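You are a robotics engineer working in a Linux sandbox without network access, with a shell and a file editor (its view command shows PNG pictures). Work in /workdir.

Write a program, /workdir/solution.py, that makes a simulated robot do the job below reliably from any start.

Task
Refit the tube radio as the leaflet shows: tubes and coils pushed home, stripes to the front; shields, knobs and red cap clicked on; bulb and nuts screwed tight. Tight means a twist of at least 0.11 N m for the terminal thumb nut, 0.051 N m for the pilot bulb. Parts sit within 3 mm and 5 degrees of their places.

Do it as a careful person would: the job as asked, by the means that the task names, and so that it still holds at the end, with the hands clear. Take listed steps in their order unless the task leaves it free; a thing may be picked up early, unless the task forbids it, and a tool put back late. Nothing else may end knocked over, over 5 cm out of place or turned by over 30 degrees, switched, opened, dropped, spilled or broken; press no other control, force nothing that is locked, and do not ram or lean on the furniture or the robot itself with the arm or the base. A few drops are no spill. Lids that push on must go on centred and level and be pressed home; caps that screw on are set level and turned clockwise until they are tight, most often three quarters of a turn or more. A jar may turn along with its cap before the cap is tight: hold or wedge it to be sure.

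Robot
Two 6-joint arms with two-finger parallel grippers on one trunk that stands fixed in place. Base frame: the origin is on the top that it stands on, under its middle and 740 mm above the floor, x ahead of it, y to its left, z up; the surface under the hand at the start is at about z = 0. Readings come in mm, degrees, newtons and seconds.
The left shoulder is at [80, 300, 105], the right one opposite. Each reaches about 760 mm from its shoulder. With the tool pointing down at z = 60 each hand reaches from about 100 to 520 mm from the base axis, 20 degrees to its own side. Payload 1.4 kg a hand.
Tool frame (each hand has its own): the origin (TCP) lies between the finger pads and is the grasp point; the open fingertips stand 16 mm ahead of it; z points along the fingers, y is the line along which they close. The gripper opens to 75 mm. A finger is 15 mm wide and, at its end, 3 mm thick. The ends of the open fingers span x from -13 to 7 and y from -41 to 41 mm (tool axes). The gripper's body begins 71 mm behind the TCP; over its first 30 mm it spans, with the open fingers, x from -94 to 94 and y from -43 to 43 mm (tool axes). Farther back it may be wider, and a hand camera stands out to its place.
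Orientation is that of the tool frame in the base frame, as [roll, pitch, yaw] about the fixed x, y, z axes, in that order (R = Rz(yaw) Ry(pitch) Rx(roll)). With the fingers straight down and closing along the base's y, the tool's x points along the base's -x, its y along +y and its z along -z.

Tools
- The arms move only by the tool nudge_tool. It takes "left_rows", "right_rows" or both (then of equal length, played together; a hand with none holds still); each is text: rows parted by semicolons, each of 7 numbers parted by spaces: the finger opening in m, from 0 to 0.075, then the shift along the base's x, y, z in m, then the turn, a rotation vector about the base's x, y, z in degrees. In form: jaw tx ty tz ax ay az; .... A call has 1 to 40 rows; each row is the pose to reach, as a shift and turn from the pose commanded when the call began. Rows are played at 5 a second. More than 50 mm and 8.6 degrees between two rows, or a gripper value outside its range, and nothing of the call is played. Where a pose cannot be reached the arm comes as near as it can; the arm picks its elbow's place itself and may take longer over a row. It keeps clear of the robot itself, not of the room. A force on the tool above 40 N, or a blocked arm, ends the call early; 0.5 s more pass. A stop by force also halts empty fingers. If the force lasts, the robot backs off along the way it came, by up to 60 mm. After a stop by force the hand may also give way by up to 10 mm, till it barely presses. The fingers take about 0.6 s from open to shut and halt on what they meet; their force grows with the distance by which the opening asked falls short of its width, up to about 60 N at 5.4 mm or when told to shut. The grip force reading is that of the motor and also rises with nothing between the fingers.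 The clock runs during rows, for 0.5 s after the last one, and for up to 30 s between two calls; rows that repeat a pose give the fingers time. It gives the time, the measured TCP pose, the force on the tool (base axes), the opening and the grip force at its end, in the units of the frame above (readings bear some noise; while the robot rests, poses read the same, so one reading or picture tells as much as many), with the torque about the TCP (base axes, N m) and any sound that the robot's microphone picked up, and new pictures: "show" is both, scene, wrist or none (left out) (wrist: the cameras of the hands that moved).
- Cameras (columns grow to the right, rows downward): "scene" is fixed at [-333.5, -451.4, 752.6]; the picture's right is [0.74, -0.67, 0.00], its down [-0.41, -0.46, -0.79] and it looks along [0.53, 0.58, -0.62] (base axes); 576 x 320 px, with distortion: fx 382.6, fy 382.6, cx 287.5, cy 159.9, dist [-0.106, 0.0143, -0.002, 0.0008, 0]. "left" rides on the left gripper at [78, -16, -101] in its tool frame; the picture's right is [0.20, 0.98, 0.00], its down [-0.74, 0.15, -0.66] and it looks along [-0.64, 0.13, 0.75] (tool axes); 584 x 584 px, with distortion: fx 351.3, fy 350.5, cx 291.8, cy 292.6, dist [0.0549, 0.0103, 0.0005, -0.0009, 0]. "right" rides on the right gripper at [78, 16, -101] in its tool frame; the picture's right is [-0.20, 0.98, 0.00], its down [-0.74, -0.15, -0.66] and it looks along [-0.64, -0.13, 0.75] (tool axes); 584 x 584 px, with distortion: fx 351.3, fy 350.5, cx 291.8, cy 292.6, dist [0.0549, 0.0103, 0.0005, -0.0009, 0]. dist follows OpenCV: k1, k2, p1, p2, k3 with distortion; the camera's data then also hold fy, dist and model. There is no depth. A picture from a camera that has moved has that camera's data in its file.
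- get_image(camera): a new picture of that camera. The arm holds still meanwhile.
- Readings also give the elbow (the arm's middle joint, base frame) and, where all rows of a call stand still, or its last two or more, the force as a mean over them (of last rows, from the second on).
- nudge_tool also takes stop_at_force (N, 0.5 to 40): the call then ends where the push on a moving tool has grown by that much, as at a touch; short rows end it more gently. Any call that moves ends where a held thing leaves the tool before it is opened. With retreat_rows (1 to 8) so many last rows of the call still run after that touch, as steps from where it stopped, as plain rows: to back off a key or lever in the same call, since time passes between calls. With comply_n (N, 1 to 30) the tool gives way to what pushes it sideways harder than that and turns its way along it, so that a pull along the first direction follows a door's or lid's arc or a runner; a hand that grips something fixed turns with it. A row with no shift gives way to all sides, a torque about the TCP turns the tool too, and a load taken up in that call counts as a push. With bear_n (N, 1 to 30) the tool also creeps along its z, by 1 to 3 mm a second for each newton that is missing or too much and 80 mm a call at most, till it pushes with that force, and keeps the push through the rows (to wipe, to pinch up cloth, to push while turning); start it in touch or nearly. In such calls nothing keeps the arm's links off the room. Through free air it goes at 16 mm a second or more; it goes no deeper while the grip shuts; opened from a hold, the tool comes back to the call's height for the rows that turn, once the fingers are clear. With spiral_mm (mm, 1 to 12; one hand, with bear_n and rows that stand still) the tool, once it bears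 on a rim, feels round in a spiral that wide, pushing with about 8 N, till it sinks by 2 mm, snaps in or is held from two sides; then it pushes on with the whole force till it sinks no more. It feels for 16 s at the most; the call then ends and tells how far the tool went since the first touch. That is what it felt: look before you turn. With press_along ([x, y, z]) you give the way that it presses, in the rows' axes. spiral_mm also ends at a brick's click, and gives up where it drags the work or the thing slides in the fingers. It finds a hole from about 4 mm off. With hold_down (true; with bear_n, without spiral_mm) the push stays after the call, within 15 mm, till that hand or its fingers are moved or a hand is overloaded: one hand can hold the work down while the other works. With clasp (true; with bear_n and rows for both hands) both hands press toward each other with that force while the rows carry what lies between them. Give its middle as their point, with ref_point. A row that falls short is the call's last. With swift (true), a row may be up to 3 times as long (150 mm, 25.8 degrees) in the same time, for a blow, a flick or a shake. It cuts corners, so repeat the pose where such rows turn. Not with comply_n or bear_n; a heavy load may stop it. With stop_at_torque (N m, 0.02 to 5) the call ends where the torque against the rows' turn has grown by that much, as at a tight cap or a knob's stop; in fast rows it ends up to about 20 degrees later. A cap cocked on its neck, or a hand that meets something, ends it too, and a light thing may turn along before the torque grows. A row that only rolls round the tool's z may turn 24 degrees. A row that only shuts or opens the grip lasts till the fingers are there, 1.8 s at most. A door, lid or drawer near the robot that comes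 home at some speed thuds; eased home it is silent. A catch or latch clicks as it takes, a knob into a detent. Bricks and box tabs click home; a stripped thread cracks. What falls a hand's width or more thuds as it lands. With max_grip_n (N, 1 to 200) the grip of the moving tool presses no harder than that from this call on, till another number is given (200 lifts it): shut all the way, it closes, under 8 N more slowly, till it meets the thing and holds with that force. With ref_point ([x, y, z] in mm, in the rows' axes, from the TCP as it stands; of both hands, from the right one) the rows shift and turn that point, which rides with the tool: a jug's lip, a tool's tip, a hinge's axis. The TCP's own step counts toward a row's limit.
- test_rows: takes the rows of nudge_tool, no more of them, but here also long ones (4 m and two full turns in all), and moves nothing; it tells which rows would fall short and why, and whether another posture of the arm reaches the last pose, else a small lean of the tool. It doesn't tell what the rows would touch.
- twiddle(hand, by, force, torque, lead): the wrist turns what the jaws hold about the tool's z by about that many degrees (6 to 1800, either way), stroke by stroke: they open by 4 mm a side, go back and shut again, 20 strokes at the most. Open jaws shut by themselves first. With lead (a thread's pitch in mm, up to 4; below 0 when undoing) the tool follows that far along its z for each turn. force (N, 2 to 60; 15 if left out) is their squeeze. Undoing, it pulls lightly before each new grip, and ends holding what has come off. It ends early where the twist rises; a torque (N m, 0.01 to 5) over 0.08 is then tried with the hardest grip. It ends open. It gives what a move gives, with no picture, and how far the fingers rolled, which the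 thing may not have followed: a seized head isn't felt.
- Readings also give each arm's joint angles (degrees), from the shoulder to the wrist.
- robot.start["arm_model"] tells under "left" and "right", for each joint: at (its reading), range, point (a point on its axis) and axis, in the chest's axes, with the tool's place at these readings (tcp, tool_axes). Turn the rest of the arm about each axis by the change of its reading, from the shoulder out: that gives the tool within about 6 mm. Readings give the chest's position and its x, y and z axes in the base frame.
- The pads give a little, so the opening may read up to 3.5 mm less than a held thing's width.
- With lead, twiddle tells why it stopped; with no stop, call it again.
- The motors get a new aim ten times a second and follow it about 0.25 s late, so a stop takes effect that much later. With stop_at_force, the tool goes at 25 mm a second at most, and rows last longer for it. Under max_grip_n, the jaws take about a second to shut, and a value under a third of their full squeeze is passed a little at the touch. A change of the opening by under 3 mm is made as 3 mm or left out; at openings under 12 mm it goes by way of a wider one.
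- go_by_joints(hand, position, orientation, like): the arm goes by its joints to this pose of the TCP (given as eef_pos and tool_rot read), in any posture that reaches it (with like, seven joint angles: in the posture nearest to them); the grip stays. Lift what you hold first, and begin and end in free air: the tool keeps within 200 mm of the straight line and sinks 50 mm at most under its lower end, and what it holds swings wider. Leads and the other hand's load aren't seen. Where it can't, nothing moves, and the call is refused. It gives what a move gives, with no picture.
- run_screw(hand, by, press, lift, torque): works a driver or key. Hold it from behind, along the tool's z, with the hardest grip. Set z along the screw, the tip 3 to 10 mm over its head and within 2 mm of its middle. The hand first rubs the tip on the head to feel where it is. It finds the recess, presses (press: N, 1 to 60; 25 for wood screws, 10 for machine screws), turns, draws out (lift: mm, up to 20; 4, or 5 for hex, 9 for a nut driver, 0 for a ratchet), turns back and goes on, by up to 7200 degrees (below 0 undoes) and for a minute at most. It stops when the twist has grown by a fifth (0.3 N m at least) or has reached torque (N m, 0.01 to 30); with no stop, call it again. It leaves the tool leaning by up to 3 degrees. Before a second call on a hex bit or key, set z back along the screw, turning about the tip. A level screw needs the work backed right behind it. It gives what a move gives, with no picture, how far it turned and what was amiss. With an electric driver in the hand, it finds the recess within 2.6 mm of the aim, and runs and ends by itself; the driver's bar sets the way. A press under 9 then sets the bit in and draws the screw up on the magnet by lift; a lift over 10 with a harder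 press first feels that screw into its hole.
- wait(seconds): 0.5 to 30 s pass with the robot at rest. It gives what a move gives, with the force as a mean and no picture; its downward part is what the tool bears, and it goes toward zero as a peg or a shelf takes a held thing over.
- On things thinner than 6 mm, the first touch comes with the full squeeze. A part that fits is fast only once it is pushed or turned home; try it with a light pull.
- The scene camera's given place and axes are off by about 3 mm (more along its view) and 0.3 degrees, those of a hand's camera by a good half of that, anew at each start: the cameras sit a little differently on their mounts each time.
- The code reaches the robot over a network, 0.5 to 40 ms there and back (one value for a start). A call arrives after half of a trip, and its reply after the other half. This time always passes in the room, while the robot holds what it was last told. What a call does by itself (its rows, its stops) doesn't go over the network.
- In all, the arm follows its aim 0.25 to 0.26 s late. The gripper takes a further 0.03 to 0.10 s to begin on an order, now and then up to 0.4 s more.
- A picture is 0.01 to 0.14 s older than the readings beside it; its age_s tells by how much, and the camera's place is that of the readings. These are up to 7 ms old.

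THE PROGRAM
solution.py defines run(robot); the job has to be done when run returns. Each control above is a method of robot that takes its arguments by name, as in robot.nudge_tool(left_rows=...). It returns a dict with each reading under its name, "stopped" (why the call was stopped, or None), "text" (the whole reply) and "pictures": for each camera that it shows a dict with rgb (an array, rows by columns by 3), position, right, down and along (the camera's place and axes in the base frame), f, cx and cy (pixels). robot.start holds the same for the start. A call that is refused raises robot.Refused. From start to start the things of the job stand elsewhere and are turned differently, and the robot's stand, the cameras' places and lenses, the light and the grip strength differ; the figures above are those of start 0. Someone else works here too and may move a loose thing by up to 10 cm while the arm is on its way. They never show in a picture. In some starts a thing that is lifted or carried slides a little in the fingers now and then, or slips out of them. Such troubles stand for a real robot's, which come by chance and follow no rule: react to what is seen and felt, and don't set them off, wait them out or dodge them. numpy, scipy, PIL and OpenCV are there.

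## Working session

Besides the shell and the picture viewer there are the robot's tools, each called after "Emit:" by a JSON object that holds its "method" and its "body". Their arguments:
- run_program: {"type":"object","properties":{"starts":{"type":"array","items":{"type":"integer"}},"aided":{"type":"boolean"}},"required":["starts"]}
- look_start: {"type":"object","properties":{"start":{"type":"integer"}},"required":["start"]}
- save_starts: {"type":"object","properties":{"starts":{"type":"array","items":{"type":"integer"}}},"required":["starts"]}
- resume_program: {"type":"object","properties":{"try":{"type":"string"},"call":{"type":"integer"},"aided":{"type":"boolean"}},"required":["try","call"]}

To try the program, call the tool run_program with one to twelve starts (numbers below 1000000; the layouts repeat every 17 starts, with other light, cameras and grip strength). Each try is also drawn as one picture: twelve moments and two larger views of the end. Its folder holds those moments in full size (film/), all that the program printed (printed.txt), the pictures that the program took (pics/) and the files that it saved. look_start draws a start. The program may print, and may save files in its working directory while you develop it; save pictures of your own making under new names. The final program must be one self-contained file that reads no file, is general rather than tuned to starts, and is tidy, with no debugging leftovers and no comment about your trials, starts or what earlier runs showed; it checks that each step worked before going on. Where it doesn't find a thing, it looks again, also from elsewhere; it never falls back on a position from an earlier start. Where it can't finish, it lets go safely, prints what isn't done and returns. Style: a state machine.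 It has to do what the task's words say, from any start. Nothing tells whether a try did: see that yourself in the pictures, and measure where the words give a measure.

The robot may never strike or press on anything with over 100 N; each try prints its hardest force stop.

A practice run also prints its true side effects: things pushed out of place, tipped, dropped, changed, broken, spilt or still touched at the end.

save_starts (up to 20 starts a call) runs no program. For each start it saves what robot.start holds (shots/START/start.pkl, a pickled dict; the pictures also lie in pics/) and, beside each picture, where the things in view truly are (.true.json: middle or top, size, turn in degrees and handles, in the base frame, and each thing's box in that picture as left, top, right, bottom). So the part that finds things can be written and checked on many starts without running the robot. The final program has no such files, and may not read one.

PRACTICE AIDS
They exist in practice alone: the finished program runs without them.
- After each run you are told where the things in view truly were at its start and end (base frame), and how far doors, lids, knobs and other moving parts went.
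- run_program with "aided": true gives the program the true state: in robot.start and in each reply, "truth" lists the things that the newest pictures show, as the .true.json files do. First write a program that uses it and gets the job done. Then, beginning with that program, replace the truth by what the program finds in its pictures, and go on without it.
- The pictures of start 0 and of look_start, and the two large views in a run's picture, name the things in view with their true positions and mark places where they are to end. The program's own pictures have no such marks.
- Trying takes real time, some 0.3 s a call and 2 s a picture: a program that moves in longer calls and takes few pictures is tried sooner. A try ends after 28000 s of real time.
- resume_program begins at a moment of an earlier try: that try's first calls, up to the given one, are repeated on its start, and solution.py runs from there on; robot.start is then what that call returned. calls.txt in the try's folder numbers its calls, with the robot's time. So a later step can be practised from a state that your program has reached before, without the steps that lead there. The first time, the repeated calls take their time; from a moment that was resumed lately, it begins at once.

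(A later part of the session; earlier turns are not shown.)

```bash
cd /workdir/src; cat 00_head.py 10_geometry.py 30_things.py 35_room.py
```

```text
"""Refit the tube radio in the order of its leaflet.

Lengths are in mm, angles in degrees, forces in N; a pose is a 4 x 4 matrix. Each arm is first
calibrated on the print of the chassis. A state machine (class Job) then takes the parts one by
one: find, plan, pick, carry, fit and check, setting a part down for a new grip where needed.
"""
import itertools
import re
from collections import Counter
from contextlib import suppress
from dataclasses import dataclass
from enum import Enum
from functools import lru_cache

import cv2
import numpy as np
from scipy import ndimage
from scipy.sparse.csgraph import dijkstra
from scipy.spatial.transform import Rotation
# ---------------------------------------------------------------------------------- geometry

UP = np.array([0.0, 0.0, 1.0])


def rot(axis, angle):
    """Turns about the coordinate axis 0, 1 or 2; angle may be an array."""
    angle = np.radians(angle)
    i, j = (axis + 1) % 3, (axis + 2) % 3
    out = np.zeros(np.shape(angle) + (3, 3))
    out[..., axis, axis] = 1
    out[..., i, i] = out[..., j, j] = np.cos(angle)
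    out[..., j, i] = np.sin(angle)
    out[..., i, j] = -out[..., j, i]
    return out


def from_rotvec(vector):
    return Rotation.from_rotvec(np.array(vector, float), degrees=True).as_matrix()


def to_rotvec(matrix):
    return Rotation.from_matrix(matrix).as_rotvec(degrees=True)


def pose(place=(0, 0, 0), axes=np.eye(3)):
    place = np.asarray(place, float)
    out = np.zeros(np.broadcast_shapes(place.shape[:-1], axes.shape[:-2]) + (4, 4))
    out[..., :3, :3], out[..., :3, 3], out[..., 3, 3] = axes, place, 1
    return out


def turned(axes, vector):
    return np.einsum('...ij,...j->...i', axes, vector)


def inverse(frame):
    axes = np.swapaxes(frame[..., :3, :3], -1, -2)
    return pose(-turned(axes, frame[..., :3, 3]), axes)


def placed(frame, points):
    """Points given in one frame, expressed in its parent."""
    return np.asarray(points, float) @ frame[:3, :3].T + frame[:3, 3]


def shifted(frame, shift):
    return pose(frame[..., :3, 3] + shift, frame[..., :3, :3])


def twisted(frame, twist):
    """The frame shifted by twist[:3] and turned on the spot by twist[3:]."""
    return pose(frame[:3, 3] + twist[:3], from_rotvec(twist[3:]) @ frame[:3, :3])


def twist_between(start, end):
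    turn = to_rotvec(end[..., :3, :3] @ np.swapaxes(start[..., :3, :3], -1, -2))
    return np.concatenate([end[..., :3, 3] - start[..., :3, 3], turn], -1)


def length(vector):
    return np.linalg.norm(vector, axis=-1)


def unit(vector):
    return vector / np.maximum(length(vector), 1e-9)[..., None]


def heading(vector):
    return np.degrees(np.arctan2(vector[..., 1], vector[..., 0]))


def wrapped(angle):
    return (angle + 180) % 360 - 180


def angle_between(a, b):
    return np.degrees(np.arccos(np.clip(np.sum(a * b, -1), -1, 1)))


def ring(radius, height, angles):
    angles = np.radians(angles)
    return np.stack(np.broadcast_arrays(radius * np.cos(angles), radius * np.sin(angles),
                                        height), -1).astype(float)


SPINS = pose(axes=rot(2, np.arange(0, 360, 10)))
# ------------------------------------------------------------------------------------- parts
# A part's frame has z along its axis, the origin in the foot of its body and the stripe at -x.
# The chassis' frame has its origin in the middle of the top plate and its front at -x.

@dataclass(eq=False)
class Kind:
    name: str
    outline: tuple       # (radius, height, colours up to the next corner), from the foot up
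    grips: tuple = ()    # (height on the part, how far that point is ahead of the TCP)
    seat: float = 0.0    # height of its foot over the plate when it is home
    entry: float = 0.0   # ... when it first meets its socket
    clear: float = 0.0   # ... when it passes over all that it encloses
    stripe: tuple = ()   # (colour, top); it is 4 mm wide and begins at the foot
    pins: float = 0.0    # their length
    glass: tuple = ()    # (radius, height) of a clear envelope
    post: float = 0.0    # radius of what stands on the plate to take it
    twist: float = 0.0   # N m that count as tight
    side_grips: tuple = ()  # more heights at which it can be taken from the side
    when_lying: 'Kind' = None  # its looks then, if they differ

    def __post_init__(self):
        self.corners = np.array([corner[:2] for corner in self.outline], float)
        self.colours = np.array([bits(corner[2]) for corner in self.outline[:-1]])
        self.sides = np.diff(self.corners, axis=0)
        self.normals = unit(self.sides)[:, ::-1] * (1, -1)
        self.hull = np.array([*self.corners, *self.glass, (10 * (self.pins > 0), -self.pins)])
        self.radius, self.height = self.hull.max(0)
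        self.middle = np.array([0, 0, (self.height - self.pins) / 2])
        self.opening, self.rise = 2 * self.radius + 12, max(0, self.clear - 35)
        self.gap = self.entry - self.seat
        lying = min((self.resting(tilt) for tilt in np.arange(75, 105, 0.5)),
                    key=lambda frame: placed(frame, self.middle)[2] + 3 * abs(frame[2, 2]))
        self.rests = self.resting(0), lying, self.resting(180)
        at, side = (np.repeat(column, 9, 0) for column in self.spread(self.radius / 5 + self.height / 25))
        angle = np.arange(len(side)) * 41.7
        colours = self.colours[side]
        weights = at[:, 0] / np.sqrt((colours[:, None] == colours) @ at[:, 0])
        self.skin = only((ring(*at.T, angle), ring(*self.normals[side].T, angle), colours, weights), colours > 0)

    def looks(self, frame):
        return self.when_lying if self.when_lying and abs(frame[2, 2]) < 0.5 else self

    def resting(self, tilt):
        """Its frame when it rests at this tilt with its middle over the origin."""
        frame = pose(axes=rot(1, tilt)) @ pose(-self.middle)
        return shifted(frame, -self.extent(frame)[0] * UP)

    def extent(self, frame):
        """The heights of its lowest and highest point."""
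        heights = frame[2, 3] + self.hull[:, 1] * frame[2, 2]
        radii = self.hull[:, 0] * length(frame[2, :2])
        return np.min(heights - radii), np.max(heights + radii)

    def spheres(self):
        size = min(self.radius, self.height / 2)
        heights = np.linspace(size - self.pins, self.height - size, int(self.height / size) + 1)
        return np.array([(0, 0, height, self.radius + 1) for height in heights])

    def spread(self, spacing):
        """Points spread evenly along the outline, with the side that each lies on."""
        ends = np.r_[0, np.cumsum(length(self.sides))]
        at = np.interp(np.arange(spacing / 2, ends[-1], spacing), ends, np.arange(len(ends)))
        side = at.astype(int)
        return self.corners[side] + self.sides[side] * (at % 1)[:, None], side

    def showing(self, points, eye):
        """Which points the part does not hide: their rays meet none of its cones."""
        points, rays = points[:, None], unit(eye - points)[:, None]
        across, up = self.normals[:, 0] ** 2, self.normals[:, 1]
        level = np.sum(self.normals * self.corners[:-1], 1) - up * points[..., 2]
        a = across * length(rays[..., :2]) ** 2 - (up * rays[..., 2]) ** 2 + 1e-12
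        b = across * np.sum((points * rays)[..., :2], -1) + level * up * rays[..., 2]
        c = across * length(points[..., :2]) ** 2 - level ** 2
        steps = (np.multiply.outer((-1, 1), np.sqrt(np.maximum(b * b - a * c, 0))) - b) / a
        hits = points + steps[..., None] * rays
        hits = np.stack([length(hits[..., :2]), hits[..., 2]], -1) - self.corners[:-1]
        along = np.sum(hits * self.sides, -1) / length(self.sides) ** 2
        met = (np.abs(np.sum(hits * self.normals, -1)) < 0.01) & (np.abs(along - 0.5) < 0.5)
        return ~(met & (steps > 0.5)).any((0, 2))

    def contour(self, eye, spacing=1.5):
        """Its silhouette and the plain edges within it, as seen from the eye."""
        at, side = self.spread(spacing)
        normal = self.normals[side]
        cosine = np.sum(normal * (at - (0, eye[2])), 1) / (normal[:, 0] * length(eye[:2]) + 1e-9)
        at, side, normal, cosine = only((at, side, normal, cosine), np.abs(cosine) < 0.9)
        contours = [(ring(*at.T, angle), ring(*self.sides[side].T, angle), ring(*normal.T, angle),
                     self.colours[side], np.full(len(side), bits('any')))
                    for angle in heading(eye) + np.outer((-1, 1), np.degrees(np.arccos(cosine)))]
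        counts = (2 * np.pi * self.corners[1:-1, 0] / spacing).astype(int)
        above = np.repeat(np.arange(len(counts)), counts) + 1
        angle = np.concatenate([np.linspace(0, 360, count, endpoint=False) for count in counts])
        points, tangents = ring(*self.corners[above].T, angle), ring(1, 0, angle + 90)
        lower, upper = (ring(*self.normals[side].T, angle) for side in (above - 1, above))
        slants = [np.sum(normal * unit(eye - points), 1) for normal in (lower, upper)]
        first, second = self.colours[above - 1], self.colours[above]
        anything = np.full(len(above), bits('any'))
        contours.append(only((points, tangents, lower + upper, np.where(slants[0] > 0, first, second), anything),
                             slants[0] * slants[1] < 0))
        plain = (first & second == 0) | (np.sum(lower * upper, 1) < 0.4)
        contours.append(only((points, tangents, ring(*self.sides[above].T, angle), first,
                              np.where(second, second, anything)), plain & (np.minimum(*slants) > 0.2)))
        contour = joined(contours)
        return only(contour, (contour[3] > 0) & self.showing(contour[0], eye))


def coil(colour, stripe):
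    wound = colour + ' copper'
    outline = ((0, 0, colour), (15.6, 0, colour), (16, 15, wound), (16.4, 17, wound),
               (16.4, 45, colour), (16, 52, ''), (18, 52, colour), (18, 56, colour),
               (13, 56, colour), (13, 52, colour), (0, 52))
    return Kind(colour + ' coil', outline, ((48, 0), (50, 8)), 0, 14, 14, (stripe, 13), 14,
                side_grips=(8, 28))


def knob(name, colour, skirt, inlay):
    outline = ((0, 0, ''), (3.3, 0, colour), (skirt, 0, colour), (skirt, 2.5, colour),
               (skirt - 1, 3.5, colour), (skirt - 1.7, 18, colour), (skirt - 2.5, 19.4, colour + ' wood grey'),
               (inlay, 19.4, 'brass'), (inlay - 0.5, 20, 'brass'), (0, 20.1))
    return Kind(name, outline, ((12, 9), (14, 11)), 3, 16, 16, post=5)


def tube(name, colour, stripe, base, mica, silver, glass, grip):
    """mica: the discs' radius and heights; silver: the corners of the mirrored top."""
    disc, low, high = mica
    outline = ((0, 0, colour), (base, 0, colour), (base, 23, ''), (4, 24, ''), (4, low, ''),
               (disc, low, ''), (disc / 2, low + 0.5, ''), (disc / 2, high - 0.5, ''),
               (disc, high, 'grey'), (0, high, ''), (0, silver[0][1], ''),
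               *((*corner, 'grey') for corner in silver))
    return Kind(name, outline, ((grip, 0),), 0, 14, 14, (stripe, 21), 14, glass, side_grips=(14, grip - 14))


LIGHT = 'pale grey'
NUT = Kind('thumb nut', ((2.8, 0, 'brass'), (7, 0, 'brass'), (7, 4, 'brass'), (11, 4, 'brass'),
                         (10.8, 14, 'brass'), (2.8, 14, ''), (2.8, 0)),
           ((9, 10), (10, 12)), 6, 19, 19, post=7, twist=0.11)
BULB = Kind('pilot bulb', ((0, 0, 'brass'), (2.5, 0, 'brass'), (4.2, 2, 'brass'), (4.2, 10, 'brass'),
                           (5.8, 10, 'brass'), (6, 12, 'pale'), (7.5, 15, 'pale'),
                           (7.5, 24, 'pale'), (5.5, 28.5, 'pale'), (0, 30)),
            ((20, 9), (21, 14)), 2, 12, 12, post=10.5, twist=0.051)
CAP = Kind('red cap', ((0, 12, ''), (11, 12, ''), (11, 0, ''), (13.5, 0, 'grey'), (13.5, 12, 'red'),
                       (13, 30, 'red'), (9.5, 36.5, 'red'), (0, 39)),
           ((22, 6), (23, 11)), 0, 12, 33, side_grips=(8,))
# The closed end of a lying shield mirrors the table.
LYING_SHIELD = Kind('lying shield', ((0, 0, 'dark grey'), (19.7, 0, 'grey'), (19.5, 77, 'grey table'),
                                     (16.5, 82, 'table wood'), (6.8, 82, 'dark grey'), (0, 82)))
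SHIELD = Kind('tube shield', ((0, 0, 'dark grey'), (19.7, 0, 'grey'), (19.5, 77, 'grey'),
                              (16.5, 82, 'grey'), (6.8, 82, ''), (0, 82)),
              ((62, 2), (64, 9), (42, 4)), 0, 7, 75, post=18, side_grips=(10, 26, 72),
              when_lying=LYING_SHIELD)
SMALL_KNOB = knob('small knob', 'brown', 13.3, 6.3)
LARGE_KNOB = knob('large knob', 'dark', 19.3, 9.7)
RED_COIL, YELLOW_COIL, BLUE_COIL = coil('red', LIGHT), coil('yellow', 'dark'), coil('blue', LIGHT)
SLIM_TUBE = tube('slim tube', 'dark', LIGHT, 14, (10, 30, 57), ((11.5, 67), (7, 72.5), (0, 74)),
                 ((13.5, 60),), 52)
POWER_TUBE = tube('power tube', 'brown', LIGHT, 16, (13.5, 36, 75), ((13, 89), (8, 96), (0, 97)),
                  ((20, 58), (18, 68), (12.5, 88)), 60)
RECTIFIER = tube('rectifier tube', LIGHT, 'red', 16, (15.5, 37, 78), ((12.5, 94.5), (6, 99.5), (0, 100)),
                 ((22, 62), (23, 74), (20, 87)), 74)
MAST_FOOT = Kind('foot of the mast', ((0, 0, ''), (50, 0, 'grey dark'), (50, 50, 'grey dark'), (0, 50)))

PLATE_HEIGHT, HOLDER_HEIGHT = 50.0, 20.0
# The leaflet's steps in their order, with each part's place on the plate.
LEAFLET = (((NUT, (-70, 152)), (NUT, (-70, 102))),
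           ((BULB, (-70, -148)),),
           ((CAP, (-70, -148)),),
           ((LARGE_KNOB, (-70, -24)), (SMALL_KNOB, (-70, 42)), (SMALL_KNOB, (-70, -88))),
           ((BLUE_COIL, (-4, -140)), (YELLOW_COIL, (-4, 0)), (RED_COIL, (-4, 140))),
           ((SLIM_TUBE, (-4, -70)), (SLIM_TUBE, (-4, 70))),
           ((SHIELD, (-4, 70)), (SHIELD, (-4, -70))),
           ((RECTIFIER, (64, -25)),),
           ((POWER_TUBE, (64, 55)), (POWER_TUBE, (64, 130))))
STEPS = sum(LEAFLET, ())


@dataclass(eq=False)
class Part:
    kind: Kind
    frame: np.ndarray
    sureness: float
    stripe_seen: bool = False
    step: tuple = None   # the step in whose place it sits, loosely or fitted
    fastenings: int = 0  # how often it was pressed or screwed there
    fast: bool = False   # whether it clicked or got tight

    @property
    def lying(self):
        return abs(self.frame[2, 2]) < 0.7

    @property
    def middle(self):
        return placed(self.frame, self.kind.middle)

    def block(self):
        return column(self.frame, self.kind.radius, -self.kind.pins, self.kind.height)

    def overlaps(self, other):
        return clearance(moved_spheres(self.frame, self.kind.spheres() * (1, 1, 1, 0.5)), [other.block()]) < 0
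# --------------------------------------------------------------------------------- obstacles

ROOMY = 25.0  # a clearance beyond which nothing is gained


class Block:
    """A box between two corners of a frame, its upright edges rounded."""

    def __init__(self, frame, low, high, rounding=0.0):
        self.frame = frame @ pose(np.add(low, high) / 2)
        self.half, self.rounding = np.subtract(high, low) / 2, rounding
        self.span = np.abs(self.frame[:3, :3]) @ self.half

    def distance(self, points):
        def corner(a, b):
            return np.hypot(np.maximum(a, 0), np.maximum(b, 0)) + np.minimum(np.maximum(a, b), 0)
        local = np.abs((points - self.frame[:3, 3]) @ self.frame[:3, :3]) - self.half
        x, y, z = np.moveaxis(local, -1, 0)
        return corner(corner(x + self.rounding, y + self.rounding) - self.rounding, z)


def column(frame, radius, low, high):
    return Block(frame, (-radius, -radius, low), (radius, radius, high), radius)


def clearance(spheres, blocks, enough=ROOMY):
    """The least gap to the blocks for each set of spheres (..., spheres, x y z radius)."""
    flat = spheres.reshape(-1, 4)
    gaps = np.full(len(flat), enough)
    low, high = (flat[:, :3].T - flat[:, 3] - enough).copy(), (flat[:, :3].T + flat[:, 3] + enough).copy()
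    lowest, highest = low.min(1, initial=np.inf), high.max(1, initial=-np.inf)
    for block in blocks:
        first, last = block.frame[:3, 3] - block.span, block.frame[:3, 3] + block.span
        if (lowest < last).all() and (highest > first).all():
            near = np.flatnonzero(((low < last[:, None]) & (high > first[:, None])).all(0))
            gaps[near] = np.minimum(gaps[near], block.distance(flat[near, :3]) - flat[near, 3])
    return gaps.reshape(spheres.shape[:-1]).min(-1)


def gaps_at(points, blocks, enough=ROOMY):
    return clearance(np.insert(points, 3, 0, -1)[..., None, :], blocks, enough)


def moved_spheres(frames, spheres):
    spheres = np.asarray(spheres, float)
    centres = spheres[:, :3] @ np.swapaxes(frames[..., :3, :3], -1, -2) + frames[..., None, :3, 3]
    return np.concatenate([centres, np.broadcast_to(spheres[:, 3:], centres.shape[:-1] + (1,))], -1)


def finger_section(depth):
    """Back edge, front edge and thickness of a finger at some z of the tool."""
    return np.interp(depth, [-52, -38, -22, 15.5], [-92, -60, -40, -7]), 7.0, 6.9 - depth / 4


@lru_cache(None)
def hand_spheres(hand, jaw):
    spheres = []
    for depth in (13.8, 9, 3, -4, -13, -24, -37, -53):
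        back, front, thick = finger_section(depth)
        count = 2 + int((front - back - thick) / max(14, 1.1 * thick))
        spheres += [(x, side * (jaw + thick) / 2, depth, thick / 2) for side in (-1, 1)
                    for x in np.linspace(back + thick / 2, front - thick / 2 + 0.5, count)]
    spheres += [(x, y, -80, 17) for x in (-82, -56, -30, -4) for y in (-30, 0, 30)]
    spheres += [(-44, 0, z, 35) for z in (-110, -145, -180)] + [(-82, 0, -104, 19)]
    camera = np.array([83, -17.5 if hand == 'left' else 17.5, -107, 18])
    spheres += [camera, *np.linspace((-15, 0, -122, 13), camera * [1, 1, 1, 0.6], 5)[1:4]]
    return np.array(spheres, float)


LINK_SPHERES = {1: [(0, 0, z, 38) for z in (120, 170, 215, 264)],
                2: [(x, 0, 58, 38) for x in (55, 105, 155, 200, 245)],
                3: [(48, 0, -28, 36), (68, 0, -74, 38)]}


def stand_blocks(frame):
    """The mast of the fixed camera and the feet of the arms."""
    blocks = [column(frame, 51, 0, 52), Block(frame, (-36, -36, 0), (36, 36, 80)),
              column(frame, 28, 0, 115), column(frame @ pose((0, 0, 90), rot(1, -21)), 26, 0, 600)]
    for foot in frame @ pose([shoulder * (1, 1, 0) for shoulder in SHOULDER.values()]):
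        blocks += [column(foot, 56, 0, 140), Block(foot, (-42, -106, 0), (42, 106, 18))]
    return blocks


@lru_cache(None)
def keep_out(hand):
    """Roughly where the robot will not take a hand, going by its own readings."""
    blocks = [column(pose(), 60, 0, 92), column(pose((0, 0, 90), rot(1, -21)), 38, 0, 600)]
    for name, shoulder in SHOULDER.items():
        foot, more = pose(shoulder * (1, 1, 0)), 20 * (name != hand)
        half = np.array([39, 116, 59]) + more
        blocks += [column(foot, 54 + more, 0, 105 + 2 * more), Block(foot, -half, half)]
    return blocks


def chassis_blocks(frame):
    blocks = [Block(frame, (-107, -180, -PLATE_HEIGHT), (103, 180, 0)),
              Block(frame, (38, -163, 0), (94, -87, 57))]
    for kind, place in STEPS:
        if kind.post:
            blocks.append(column(frame @ pose((*place, 0)), kind.post, 0, kind.entry))
    return blocks


def unknown_blocks(chassis):
    """The room to keep out of before the things on the table are known."""
    return [Block(pose(), (-200, -1100, 0), (900, 1100, 100)), Block(pose(), (480, -1100, 0), (900, 1100, 180)),
            Block(chassis, (-600, 190, 0), (600, 1400, 75)), Block(chassis, (-600, -1400, 0), (600, -190, 75))]
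```

```bash
cd /workdir/src; cat 60_arm.py 70_planning.py
```

```text
# -------------------------------------------------------------------------------------- arms

class Trouble(Exception):
    """A step did not work out."""


class NoWay(Trouble):
    """An arm has no free way to its goal, and has not moved."""


def eased(count):
    """Shares of a move, row by row, for a move of so many rows at full speed."""
    speeds = np.r_[0.35, 0.7, np.ones(max(0, int(np.ceil(count - 2.3)))), 0.75, 0.4, 0.1, 0]
    speeds = speeds if count > 1 else np.array([0.6, 0.4])
    return np.cumsum(speeds) / speeds.sum()


def line(start, end, speed):
    """The rows of a straight move at about so many mm a second."""
    twist = twist_between(start, end)
    count = int(max(length(twist[:3]) * 5 / speed, length(twist[3:]) / 4)) + 2
    return [twisted(start, twist * np.sin(angle) ** 2) for angle in np.linspace(0, np.pi / 2, count + 1)[1:]]


class Arm:
    """Moves one hand in true coordinates and keeps track of the pose that was commanded."""
    BACKLASH = 0.11
    RAISED = np.array([-20.0, -4, -8, 0])  # shoulder, elbow, wrist and lean, clear of the table
    DETOURS = np.pad([(-7, 0), (0, -10), (-15, 0), (-5, -20), (-28, 3), (-12, -32)], ((0, 0), (1, 3)))

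    def __init__(self, robot, hand):
        self.robot, self.hand = robot, hand
        self.side = np.sign(SHOULDER[hand][1])
        self.swing, self.heard = 0.0, ''
        self.note(robot.start)
        self.aim, self.aim_weight, self.jaw = self.read_pose, 10, min(self.width, 75.0)
        camera = camera_pose(robot.start['pictures'][hand])
        self.model = Calibration(hand, inverse(self.read_pose) @ camera)
        self.trim, self.gains = np.zeros(3), np.ones(3)
        self.load, self.parked = np.zeros((0, 4)), self.raised(self.joints)

    def note(self, reply):
        def reading(name):
            return np.array(reply[f'{self.hand}_{name}'])
        self.reply = reply
        self.heard += reply.get('heard') or ''
        axes = Rotation.from_euler('xyz', reading('tool_rot'), degrees=True).as_matrix()
        self.read_pose = pose(reading('eef_pos'), axes)
        self.force, self.torque = reading('ft_force'), reading('ft_torque')
        self.width = float(reading('width'))
        self.joints = backward(self.hand, self.read_pose)
        self.joints[0] += np.clip(self.swing - self.joints[0], -self.BACKLASH, self.BACKLASH)
        self.swing = self.joints[0]

    @property
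    def tool(self):
        return self.model.tool(self.joints)

    # What the arm would touch.

    def spheres(self, joints, hand):
        tool, links = self.model.links(joints)
        limbs = [moved_spheres(links[i], spheres) for i, spheres in LINK_SPHERES.items()]
        return np.concatenate([moved_spheres(tool, hand), *limbs], -2)

    def leeway(self, joints, hand):
        """About how much nearer to itself the robot would let the hand come."""
        tool, origins, frames = chain(self.hand, joints)
        spheres = moved_spheres(tool, hand)
        local = (spheres[..., :3] - origins[1][..., None, :]) @ frames[1]
        share = np.clip(local[..., 2:] / LINKS[1, 2], 0, 1)
        upper = length(local - share * LINKS[1] - (1 - share) * (17, 0, 0))
        upper -= hand[:, 3] + np.where(hand[:, 0] > 60, 32, 45)
        return np.minimum(clearance(spheres, keep_out(self.hand)), upper.min(-1))

    def room(self, joints, blocks, jaw, load=np.zeros((0, 4))):
        """Clearance from the blocks, leeway toward the robot, and height over the table."""
        hand = hand_spheres(self.hand, round(jaw))
        spheres = self.spheres(joints, np.r_[hand, load])
        height = (spheres[..., 2] - spheres[..., 3]).min(-1)
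        return np.stack([clearance(spheres, blocks), self.leeway(joints, hand), height], -1)

    def blocks(self):
        """The room that the arm takes when it is parked."""
        limbs = self.spheres(self.parked, self.load)
        return [Block(self.model.tool(self.parked), (-100, -62, -215), (102, 62, 16)),
                *(column(pose(sphere[:3]), sphere[3], -sphere[3], sphere[3]) for sphere in limbs)]

    def raised(self, joints):
        return np.r_[joints[0], self.RAISED, joints[5]]

    def route(self, goal, blocks):
        """A short way through the air to the goal, as joint waypoints."""
        if joint_room(goal) < -1:
            raise NoWay('the pose is out of reach')
        ends = np.array([self.joints, goal])
        jaw = self.width if len(self.load) else max(self.jaw, self.width)
        rooms = self.room(ends, blocks, jaw, self.load) - (2, 6, 2)
        tips = forward(self.hand, ends)[:, :3, 3]

        def free(joints):
            away = length(forward(self.hand, joints)[:, None, :3, 3] - tips)
            wanted = np.min(rooms + away[..., None] * (0.1, 0.1, 0.2), 1)
            return np.all(self.room(joints, blocks, jaw, self.load) >= np.minimum(wanted, (16, 12, 52)), -1)

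        @lru_cache(None)
        def passable(a, b):
            count = 3 + int(np.max(np.abs(nodes[a] - nodes[b]) / [2, 2, 2, 3, 3, 6]))
            return free(np.linspace(nodes[a], nodes[b], count)).all()

        scatter = np.random.default_rng(0).normal((0, -12, -5, 0, 0, 0), (10, 14, 16, 20, 12, 15), (120, 6))
        nodes = np.r_[ends, [self.raised(end) for end in ends],
                      (np.r_[self.DETOURS, scatter][:, None] + ends).reshape(-1, 6)]
        nodes[2:] = np.clip(nodes[2:], JOINT_LOW + 2, JOINT_HIGH - 2)
        nodes = nodes[free(nodes)][:60]
        costs = np.max(np.abs(nodes[:, None] - nodes) * [1, 1.5, 1.5, 1, 1, 0.6], -1)
        costs += length(nodes[:, None] - nodes) / 4 + 10
        refusals = 0
        while refusals < 6:
            before = dijkstra(costs, indices=0, return_predecessors=True)[1]
            if before[1] < 0:
                break
            way = [1]
            while way[0]:
                way.insert(0, before[way[0]])
            blocked = next((leg for leg in zip(way, way[1:]) if not passable(*leg)), None)
            if blocked is None:
                leg = self.refused_leg(nodes[way])
                if leg is None:
                    return nodes[way[1:]]
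                blocked, refusals = (way[leg], way[leg + 1]), refusals + 1
            costs[blocked] = np.inf
        raise NoWay('there is no free way for the arm')

    def refused_leg(self, waypoints):
        """The first leg of a way on which the robot says that it would fall short."""
        count = 40 // (len(waypoints) - 1)
        path = np.concatenate([np.linspace(a, b, count + 1)[1:] for a, b in zip(waypoints, waypoints[1:])])
        short = self.falls_short(forward(self.hand, path)) & (np.abs(path - self.joints).max(1) > 3)
        return np.argmax(short) // count if short.any() else None

    def falls_short(self, aims, jaw=None):
        """Which of these commanded poses the robot says it would not reach."""
        text = self.robot.test_rows(**self.rows(aims, jaw))['text']
        rows = ''.join(re.findall(r'fall short: row ([\d, ]+)', text))
        return np.isin(np.arange(len(aims)) + 1, [int(row) for row in re.findall(r'\d+', rows)])

    def would_refuse(self, aims, jaw):
        """The same for commanded poses that the arm would come to through the air."""
        first = backward(self.hand, aims[0])
        way = [self.joints, self.raised(self.joints), self.raised(first), first]
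        path = np.concatenate([np.linspace(a, b, 10)[1:] for a, b in zip(way, way[1:])])
        return self.falls_short([*forward(self.hand, path), *aims], jaw)[len(path):]

    # Moves.

    def rows(self, aims, jaw=None):
        rows = twist_between(self.aim, np.array(aims)) / [1000, 1000, 1000, 1, 1, 1]
        for before, turn in zip(rows[:, 3:], rows[1:, 3:]):
            turn -= 360 * unit(turn) * (length(turn - before) > 180)
        text = ';'.join(' '.join(f'{v:.5f}' for v in ((jaw or self.jaw) / 1000, *row)) for row in rows)
        return {self.hand + '_rows': text}

    def send(self, aims, **options):
        """Play commanded poses as far as they are in reach; gives the reason if the robot stopped."""
        for first in range(0, len(aims), 40):
            batch = aims[first:first + 40]
            reached = len(np.trim_zeros(~self.falls_short(batch), 'b'))
            played = batch[:reached] or [self.aim]
            self.note(self.robot.nudge_tool(**self.rows(played), **options))
            self.aim = played[-1]
            if self.reply['stopped']:
                self.aim, self.aim_weight = self.read_pose, 0
                return self.reply['stopped']
            if reached < len(batch):
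                break
        return ''

    def play(self, aims, **options):
        reason = self.send(aims, **options)
        if reason:
            raise Trouble(reason)

    def hang_free(self):
        """A stop leaves the commanded pose in doubt; readings in free air tell it again."""
        self.aim_weight += 1
        self.aim = twisted(self.aim, twist_between(self.aim, self.read_pose) / self.aim_weight)

    def travel(self, goal, blocks):
        """Go through free air to these joint angles."""
        limits = (40, 8.4) if len(self.load) else (50, 13)
        aims, here = [], backward(self.hand, self.aim)
        for end in self.route(goal, blocks):
            path = np.linspace(here, end, 40)
            poses = forward(self.hand, path)
            steps = length(twist_between(poses[:-1], poses[1:]).reshape(-1, 2, 3))
            rows = np.r_[0, np.cumsum(np.max(steps / limits, -1) + 1e-9)]
            shares = np.interp(eased(rows[-1]), rows / rows[-1], np.linspace(0, 1, 40))
            aims += list(forward(self.hand, here + np.outer(shares, end - here)))
            here = end
        self.trim = np.zeros(3)
        self.play(aims, swift=not len(self.load))
        self.hang_free()
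        if length((self.aim - aims[-1])[:3, 3]) > 25:
            raise Trouble('the arm fell short of its goal')

    def aim_for(self, tool, force=(0, 0, 0), point=None):
        """The command under which the soft arm stands at this pose and exerts this force."""
        joints = self.model.joints(shifted(tool, self.trim))
        if not np.isfinite(joints).all():
            raise Trouble('the pose is out of reach')
        point = tool[:3, 3] if point is None else point
        return forward(self.hand, joints + joint_torques(self.hand, joints, force, point) / STIFFNESS)

    def glide(self, tool, speed=60, force=(0, 0, 0), point=None):
        self.play(line(self.aim, self.aim_for(tool, force, point), speed))

    def settle(self, tool, point=(0, 0, 0), within=0.7, tries=6):
        """Come down on a pose the same way till the lag of a point on the hand is trimmed out."""
        run_up = ring(3, 13, self.joints[0] + 90)
        for attempt in range(tries):
            above = self.aim_for(shifted(tool, run_up))
            self.play(line(self.aim, above, 90) + [above] + line(above, self.aim_for(tool), 30))
            miss = placed(tool, point) - placed(self.tool, point)
            if length(miss * [1, 1, 0.3]) < within:
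                break
            self.trim = np.clip(self.trim + miss / (1 + attempt / 3), (-10, -10, -5), (10, 10, 16))
        return miss

    def set_jaw(self, opening, **options):
        self.jaw = float(np.clip(opening, 0, 75))
        self.send([self.aim] * 2, **options)

    # Looking.

    def look(self):
        self.send([self.aim], show='wrist')
        return View(self.reply['pictures'][self.hand], self.model, self.joints, self.width, self.gains)

    def outlooks(self, target, distances, ray=(0, -0.28, 1)):
        """Joint angles that put the target on a ray of the camera, and the camera's places."""
        pitch, lean, roll = np.mgrid[-66:11:11, -48:49:12, -108:109:18].reshape(3, -1)
        swing = rot(2, heading(target - SHOULDER[self.hand]))
        axes = swing @ rot(1, pitch) @ rot(0, lean) @ rot(2, roll) @ FINGERS_DOWN
        seen = placed(self.model.mount(), np.outer(distances, unit(np.array(ray, float))))
        tools = np.concatenate([pose(target - axes @ point, axes) for point in seen])
        joints = self.model.joints(tools)
        good = joint_room(joints) > 1
        return joints[good], (tools[good] @ self.model.mount())[:, :3, 3]
# ---------------------------------------------------------------------------------- planning
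# A hold is the pose of the tool in a part's frame. Costs are tables over arm, spin about the
# part's axis and hold; they are infinite where the hand cannot be.

PITCHES = np.r_[-150:-90:20, -90:-60:15, -60:61:6, 75:91:15, 110:171:20]
SIDE_PITCHES = np.r_[-120:-59:12, 60:121:12]
REGRIP = 7.0  # the cost of setting a part down and taking it anew


@lru_cache(None)
def holds(kind):
    """All holds, and the cost of their grips; the dear ones only serve to free a part."""
    grips = [(*grip, PITCHES, rank / 4) for rank, grip in enumerate(kind.grips)]
    grips += [(height, 4, SIDE_PITCHES, REGRIP) for height in kind.side_grips]
    tools = [pose(height * UP, rot(1, -pitches) @ FINGERS_DOWN) @ pose(-depth * UP)
             for height, depth, pitches, _ in grips]
    costs = [np.full(len(pitches), cost) for *_, pitches, cost in grips]
    return SPINS[:, None] @ np.concatenate(tools), np.concatenate(costs)


def hovering(tool, top):
    """The tool lifted till its fingers are clear of a part's top."""
    return shifted(tool, np.maximum(top - tool[..., 2, 3] + 30, 32)[..., None] * UP)


def shortfall(value, wanted, scale):
    return (np.maximum(wanted - value, 0) / scale) ** 2


def access_costs(arm, tools, top, opening, blocks, slack=0.0):
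    """The cost of coming straight down to each tool pose; slack eases what counts as too tight."""
    spheres = hand_spheres(arm.hand, round(opening))
    height = (tools[..., 2, :3] @ spheres[:, :3].T - spheres[:, 3]).min(-1) + tools[..., 2, 3]
    slant = np.abs(tools[..., 2, 1])
    costs = np.where((height + slack > 0.5) & (slant < 0.45 + slack), shortfall(height, 3, 2) + 25 * slant ** 2, np.inf)
    for stage in (hovering(tools, top), tools):
        open_ = np.isfinite(costs)
        joints = arm.model.joints(stage[open_])
        margin, room = joint_room(joints), np.full((len(joints), 3), -np.inf)
        reached = margin > max(2 - slack, 0)
        room[reached] = arm.room(joints[reached], blocks, opening)
        gap, leeway, _ = room.T
        unease = shortfall(margin, 12, 7) + shortfall(gap, 11, 4) + shortfall(leeway, 20, 7)
        costs[open_] += np.where((gap + slack > 1.5) & (leeway + slack > -12), unease, np.inf)
    return costs


def fastening_costs(arm, kind, home, hold):
    """Screws need the tool in line; a push needs a stiff posture, and a stripe must show."""
    if kind.twist:
        return np.where(angle_between(hold[..., :3, 2], -UP) < 5, 0, np.inf)
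    lever = length((hold @ (-44, 0, -200, 1))[..., :2])
    costs = (lever / 70) ** 2 + (np.nan_to_num(flex(arm.hand, home @ hold, home[:3, 3])) / 0.2) ** 2
    blind = np.abs(heading(-hold @ (78, 0, -101, 1)))
    return costs + bool(kind.stripe) * shortfall(-blind, -25, 14)


@dataclass
class Move:
    cost: float
    arm: Arm
    hold: np.ndarray
    opening: float
    goal: np.ndarray
    to_socket: bool


class Planner:
    """Finds the next move of a part: to its socket, or to a place where a new grip helps.

    Its frames are the part's present one, the socket and any free places; each has a table.
    """
    # For parts in tight spots: slack, turn of the hand from square, added opening, cost.
    SQUEEZES = ((2, 0, -4, 4), (4, 0, -7, 12), *((1, sign * turn, turn * 0.6, 3 + turn / 8)
                                                 for turn in (14, 28, 42) for sign in (-1, 1)))

    def __init__(self, bench, part, home, shunned, regrip):
        """shunned: tool poses at which something went wrong."""
        self.bench, self.part, self.kind = bench, part, part.kind
        self.shunned, self.regrip = shunned, regrip
        self.holds, self.grip_costs = holds(self.kind)
        self.blocks = {arm: bench.blocks(arm, part) for arm in bench.arms}
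        self.fastening = np.array([fastening_costs(arm, self.kind, home, self.holds) for arm in bench.arms])
        self.frames = [part.frame, home]
        self.tables = [self.costs(part.frame), self.costs(home, self.kind.rise)]
        self.squeezes = np.zeros((*self.fastening.shape, 4))
        if not (self.kind.pins or part.step):
            self.fastening = np.minimum(self.fastening, REGRIP + np.min(self.costs(home) + self.fastening))
        self.fastening[..., self.grip_costs >= REGRIP] = np.inf

    def tools(self, frame, turn=0.0):
        tools = frame @ self.holds
        return pose(tools[..., :3, 3], rot(2, turn) @ tools[..., :3, :3])

    def costs(self, frame, rise=0.0, squeeze=(0, 0, 0, 0)):
        slack, turn, wider, extra = squeeze
        top, tools = self.kind.extent(frame)[1] + rise, self.tools(frame, turn)
        extra = extra + self.grip_costs
        for tool in self.shunned:
            alike = np.sum(tools[..., :3, :3] * tool[:3, :3], (-1, -2)) > 2.8
            extra = extra + 5 * alike * (length(tools[..., :3, 3] - tool[:3, 3]) < 50)
        opening = min(self.kind.opening + wider, 75)
        if turn:
            fingers = moved_spheres(tools, hand_spheres('left', round(opening)))
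            extra = np.where(clearance(fingers, [self.part.block()]) > 2, extra, np.inf)
        return np.array([access_costs(arm, tools, top, opening, blocks, slack) + extra
                         for arm, blocks in self.blocks.items()], np.float32)

    def add_squeezes(self):
        for squeeze in self.SQUEEZES:
            if self.part.lying or not squeeze[1]:
                costs = self.costs(self.part.frame, 0, squeeze)
                self.squeezes[costs < self.tables[0]] = squeeze
                self.tables[0] = np.minimum(self.tables[0], costs)

    def add_stations(self):
        """Free places on the table, each with the ways in which the part may rest there."""
        spots = np.mgrid[80:520:20, -640:641:20, 25:26].reshape(3, -1).T.astype(float)
        room = np.minimum(gaps_at(spots, self.bench.blocks(None, self.part), 100.0),
                          gaps_at(spots, stand_blocks(self.bench.stand) + self.bench.walls, 200.0) - 30)
        reach = [length((spots - shoulder)[:, :2]) for shoulder in SHOULDER.values()]
        awkward = [np.abs(distance - 330) / 8 for distance in (*reach, np.max(reach, 0))]
        upright, lying, _ = self.kind.rests
        rests = [upright] if self.kind is not BULB else []
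        if self.part.frame[2, 2] < 0.7:
            rests += list(SPINS[::4] @ lying)
        for unease in awkward * 3:
            best = np.argmax(room - unease - 1000 * (room < self.kind.height / 2 + 15))
            if room[best] >= self.kind.height / 2 + 15:
                self.frames += [pose(spots[best] * [1, 1, 0]) @ rest for rest in rests]
                self.tables += [self.costs(frame) + shortfall(room[best], 100, 50)
                                for frame in self.frames[len(self.tables):]]
                room[length(spots - spots[best]) < 110] = 0

    def turns(self, costs):
        """The costs for each turn of a striped part about its axis; others need only the best."""
        if self.kind.stripe:
            return np.array([np.roll(costs, -turn, 1) for turn in range(len(SPINS))])
        return costs.min(1, keepdims=True)[None]

    def look_ahead(self):
        """For each hold: the least cost to the end, and the frame and turn to go to first."""
        ahead = self.fastening if self.part.step else self.turns(self.tables[1] + self.fastening)[0]
        target, turn = np.full(ahead.shape, int(not self.part.step)), np.zeros(ahead.shape, int)
        for index in list(range(2, len(self.frames))) * 3:
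            there = self.turns(self.tables[index])
            through = there + self.regrip + (there + ahead).min((1, 2, 3), keepdims=True)
            least = through.min(0)
            better = least < ahead
            target[better], turn[better], ahead[better] = index, through[:, better].argmin(0), least[better]
        return [np.broadcast_to(table, self.fastening.shape) for table in (ahead, target, turn)]

    def cheapest(self, ahead, target, turn):
        """The least cost to the end, and the table entries at which its first move begins and ends."""
        total = self.tables[0] + ahead
        arm, spin, hold = best = np.unravel_index(np.argmin(total), total.shape)
        if self.kind.stripe or self.part.step:
            spin = (spin + turn[best]) % len(SPINS)
        else:
            spin = np.argmin(self.tables[target[best]][arm, :, hold])
        return total.min(), (0, *best), (target[best], arm, spin, hold)

    def hand_at(self, entry):
        """The arm, tool pose and opening that a table entry stands for."""
        _, turn, wider, _ = self.squeezes[entry[1:]] * (entry[0] == 0)
        tool = self.tools(self.frames[entry[0]], turn)[entry[2:]]
        return self.bench.arms[entry[1]], tool, min(self.kind.opening + wider, 75)

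    def objection(self, entry):
        """The added cost if the robot would not take the hand there, close by, or push from there."""
        (arm, tool, opening), frame = self.hand_at(entry), self.frames[entry[0]]
        hover = hovering(tool, self.kind.extent(frame)[1] + self.kind.rise * (entry[0] == 1))
        push = -25 * UP * bool(entry[0] == 1 or self.part.step) * (not self.kind.twist)
        self.bench.park(self.bench.other(arm))
        aims = [arm.aim_for(near) for near in (hover, tool, *shifted(tool, ring(5, 0, np.arange(0, 360, 90))))]
        refused = arm.would_refuse([*aims, arm.aim_for(tool, push, frame[:3, 3])], opening)
        return np.inf if refused[:2].any() else refused[2:] @ (3, 3, 3, 3, 6)

    def next_move(self):
        """The first move of the cheapest way to the socket; None if there is no way."""
        good = np.min(self.tables[1] + self.fastening) + self.regrip * (1 + (self.kind is BULB))
        resorts = [self.add_squeezes] + [self.add_stations] * (not self.part.step)
        objections, outlook = {}, self.look_ahead()
        while len(objections) < 400:
            cost, first, last = self.cheapest(*outlook)
            if resorts and not cost < good:
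                resorts.pop(0)()
                outlook = self.look_ahead()
            elif not np.isfinite(cost):
                break
            elif first in objections and last in objections:
                arm, tool, opening = self.hand_at(first)
                goal = self.frames[last[0]] @ SPINS[last[2] - first[2]]
                return Move(cost, arm, inverse(self.part.frame) @ tool, opening, goal, last[0] < 2)
            else:
                entry = last if first in objections else first
                objections[entry] = self.objection(entry)
                self.tables[entry[0]][entry[1:]] += objections[entry]
                if entry[0] and objections[entry]:
                    outlook = self.look_ahead()
        return None
```

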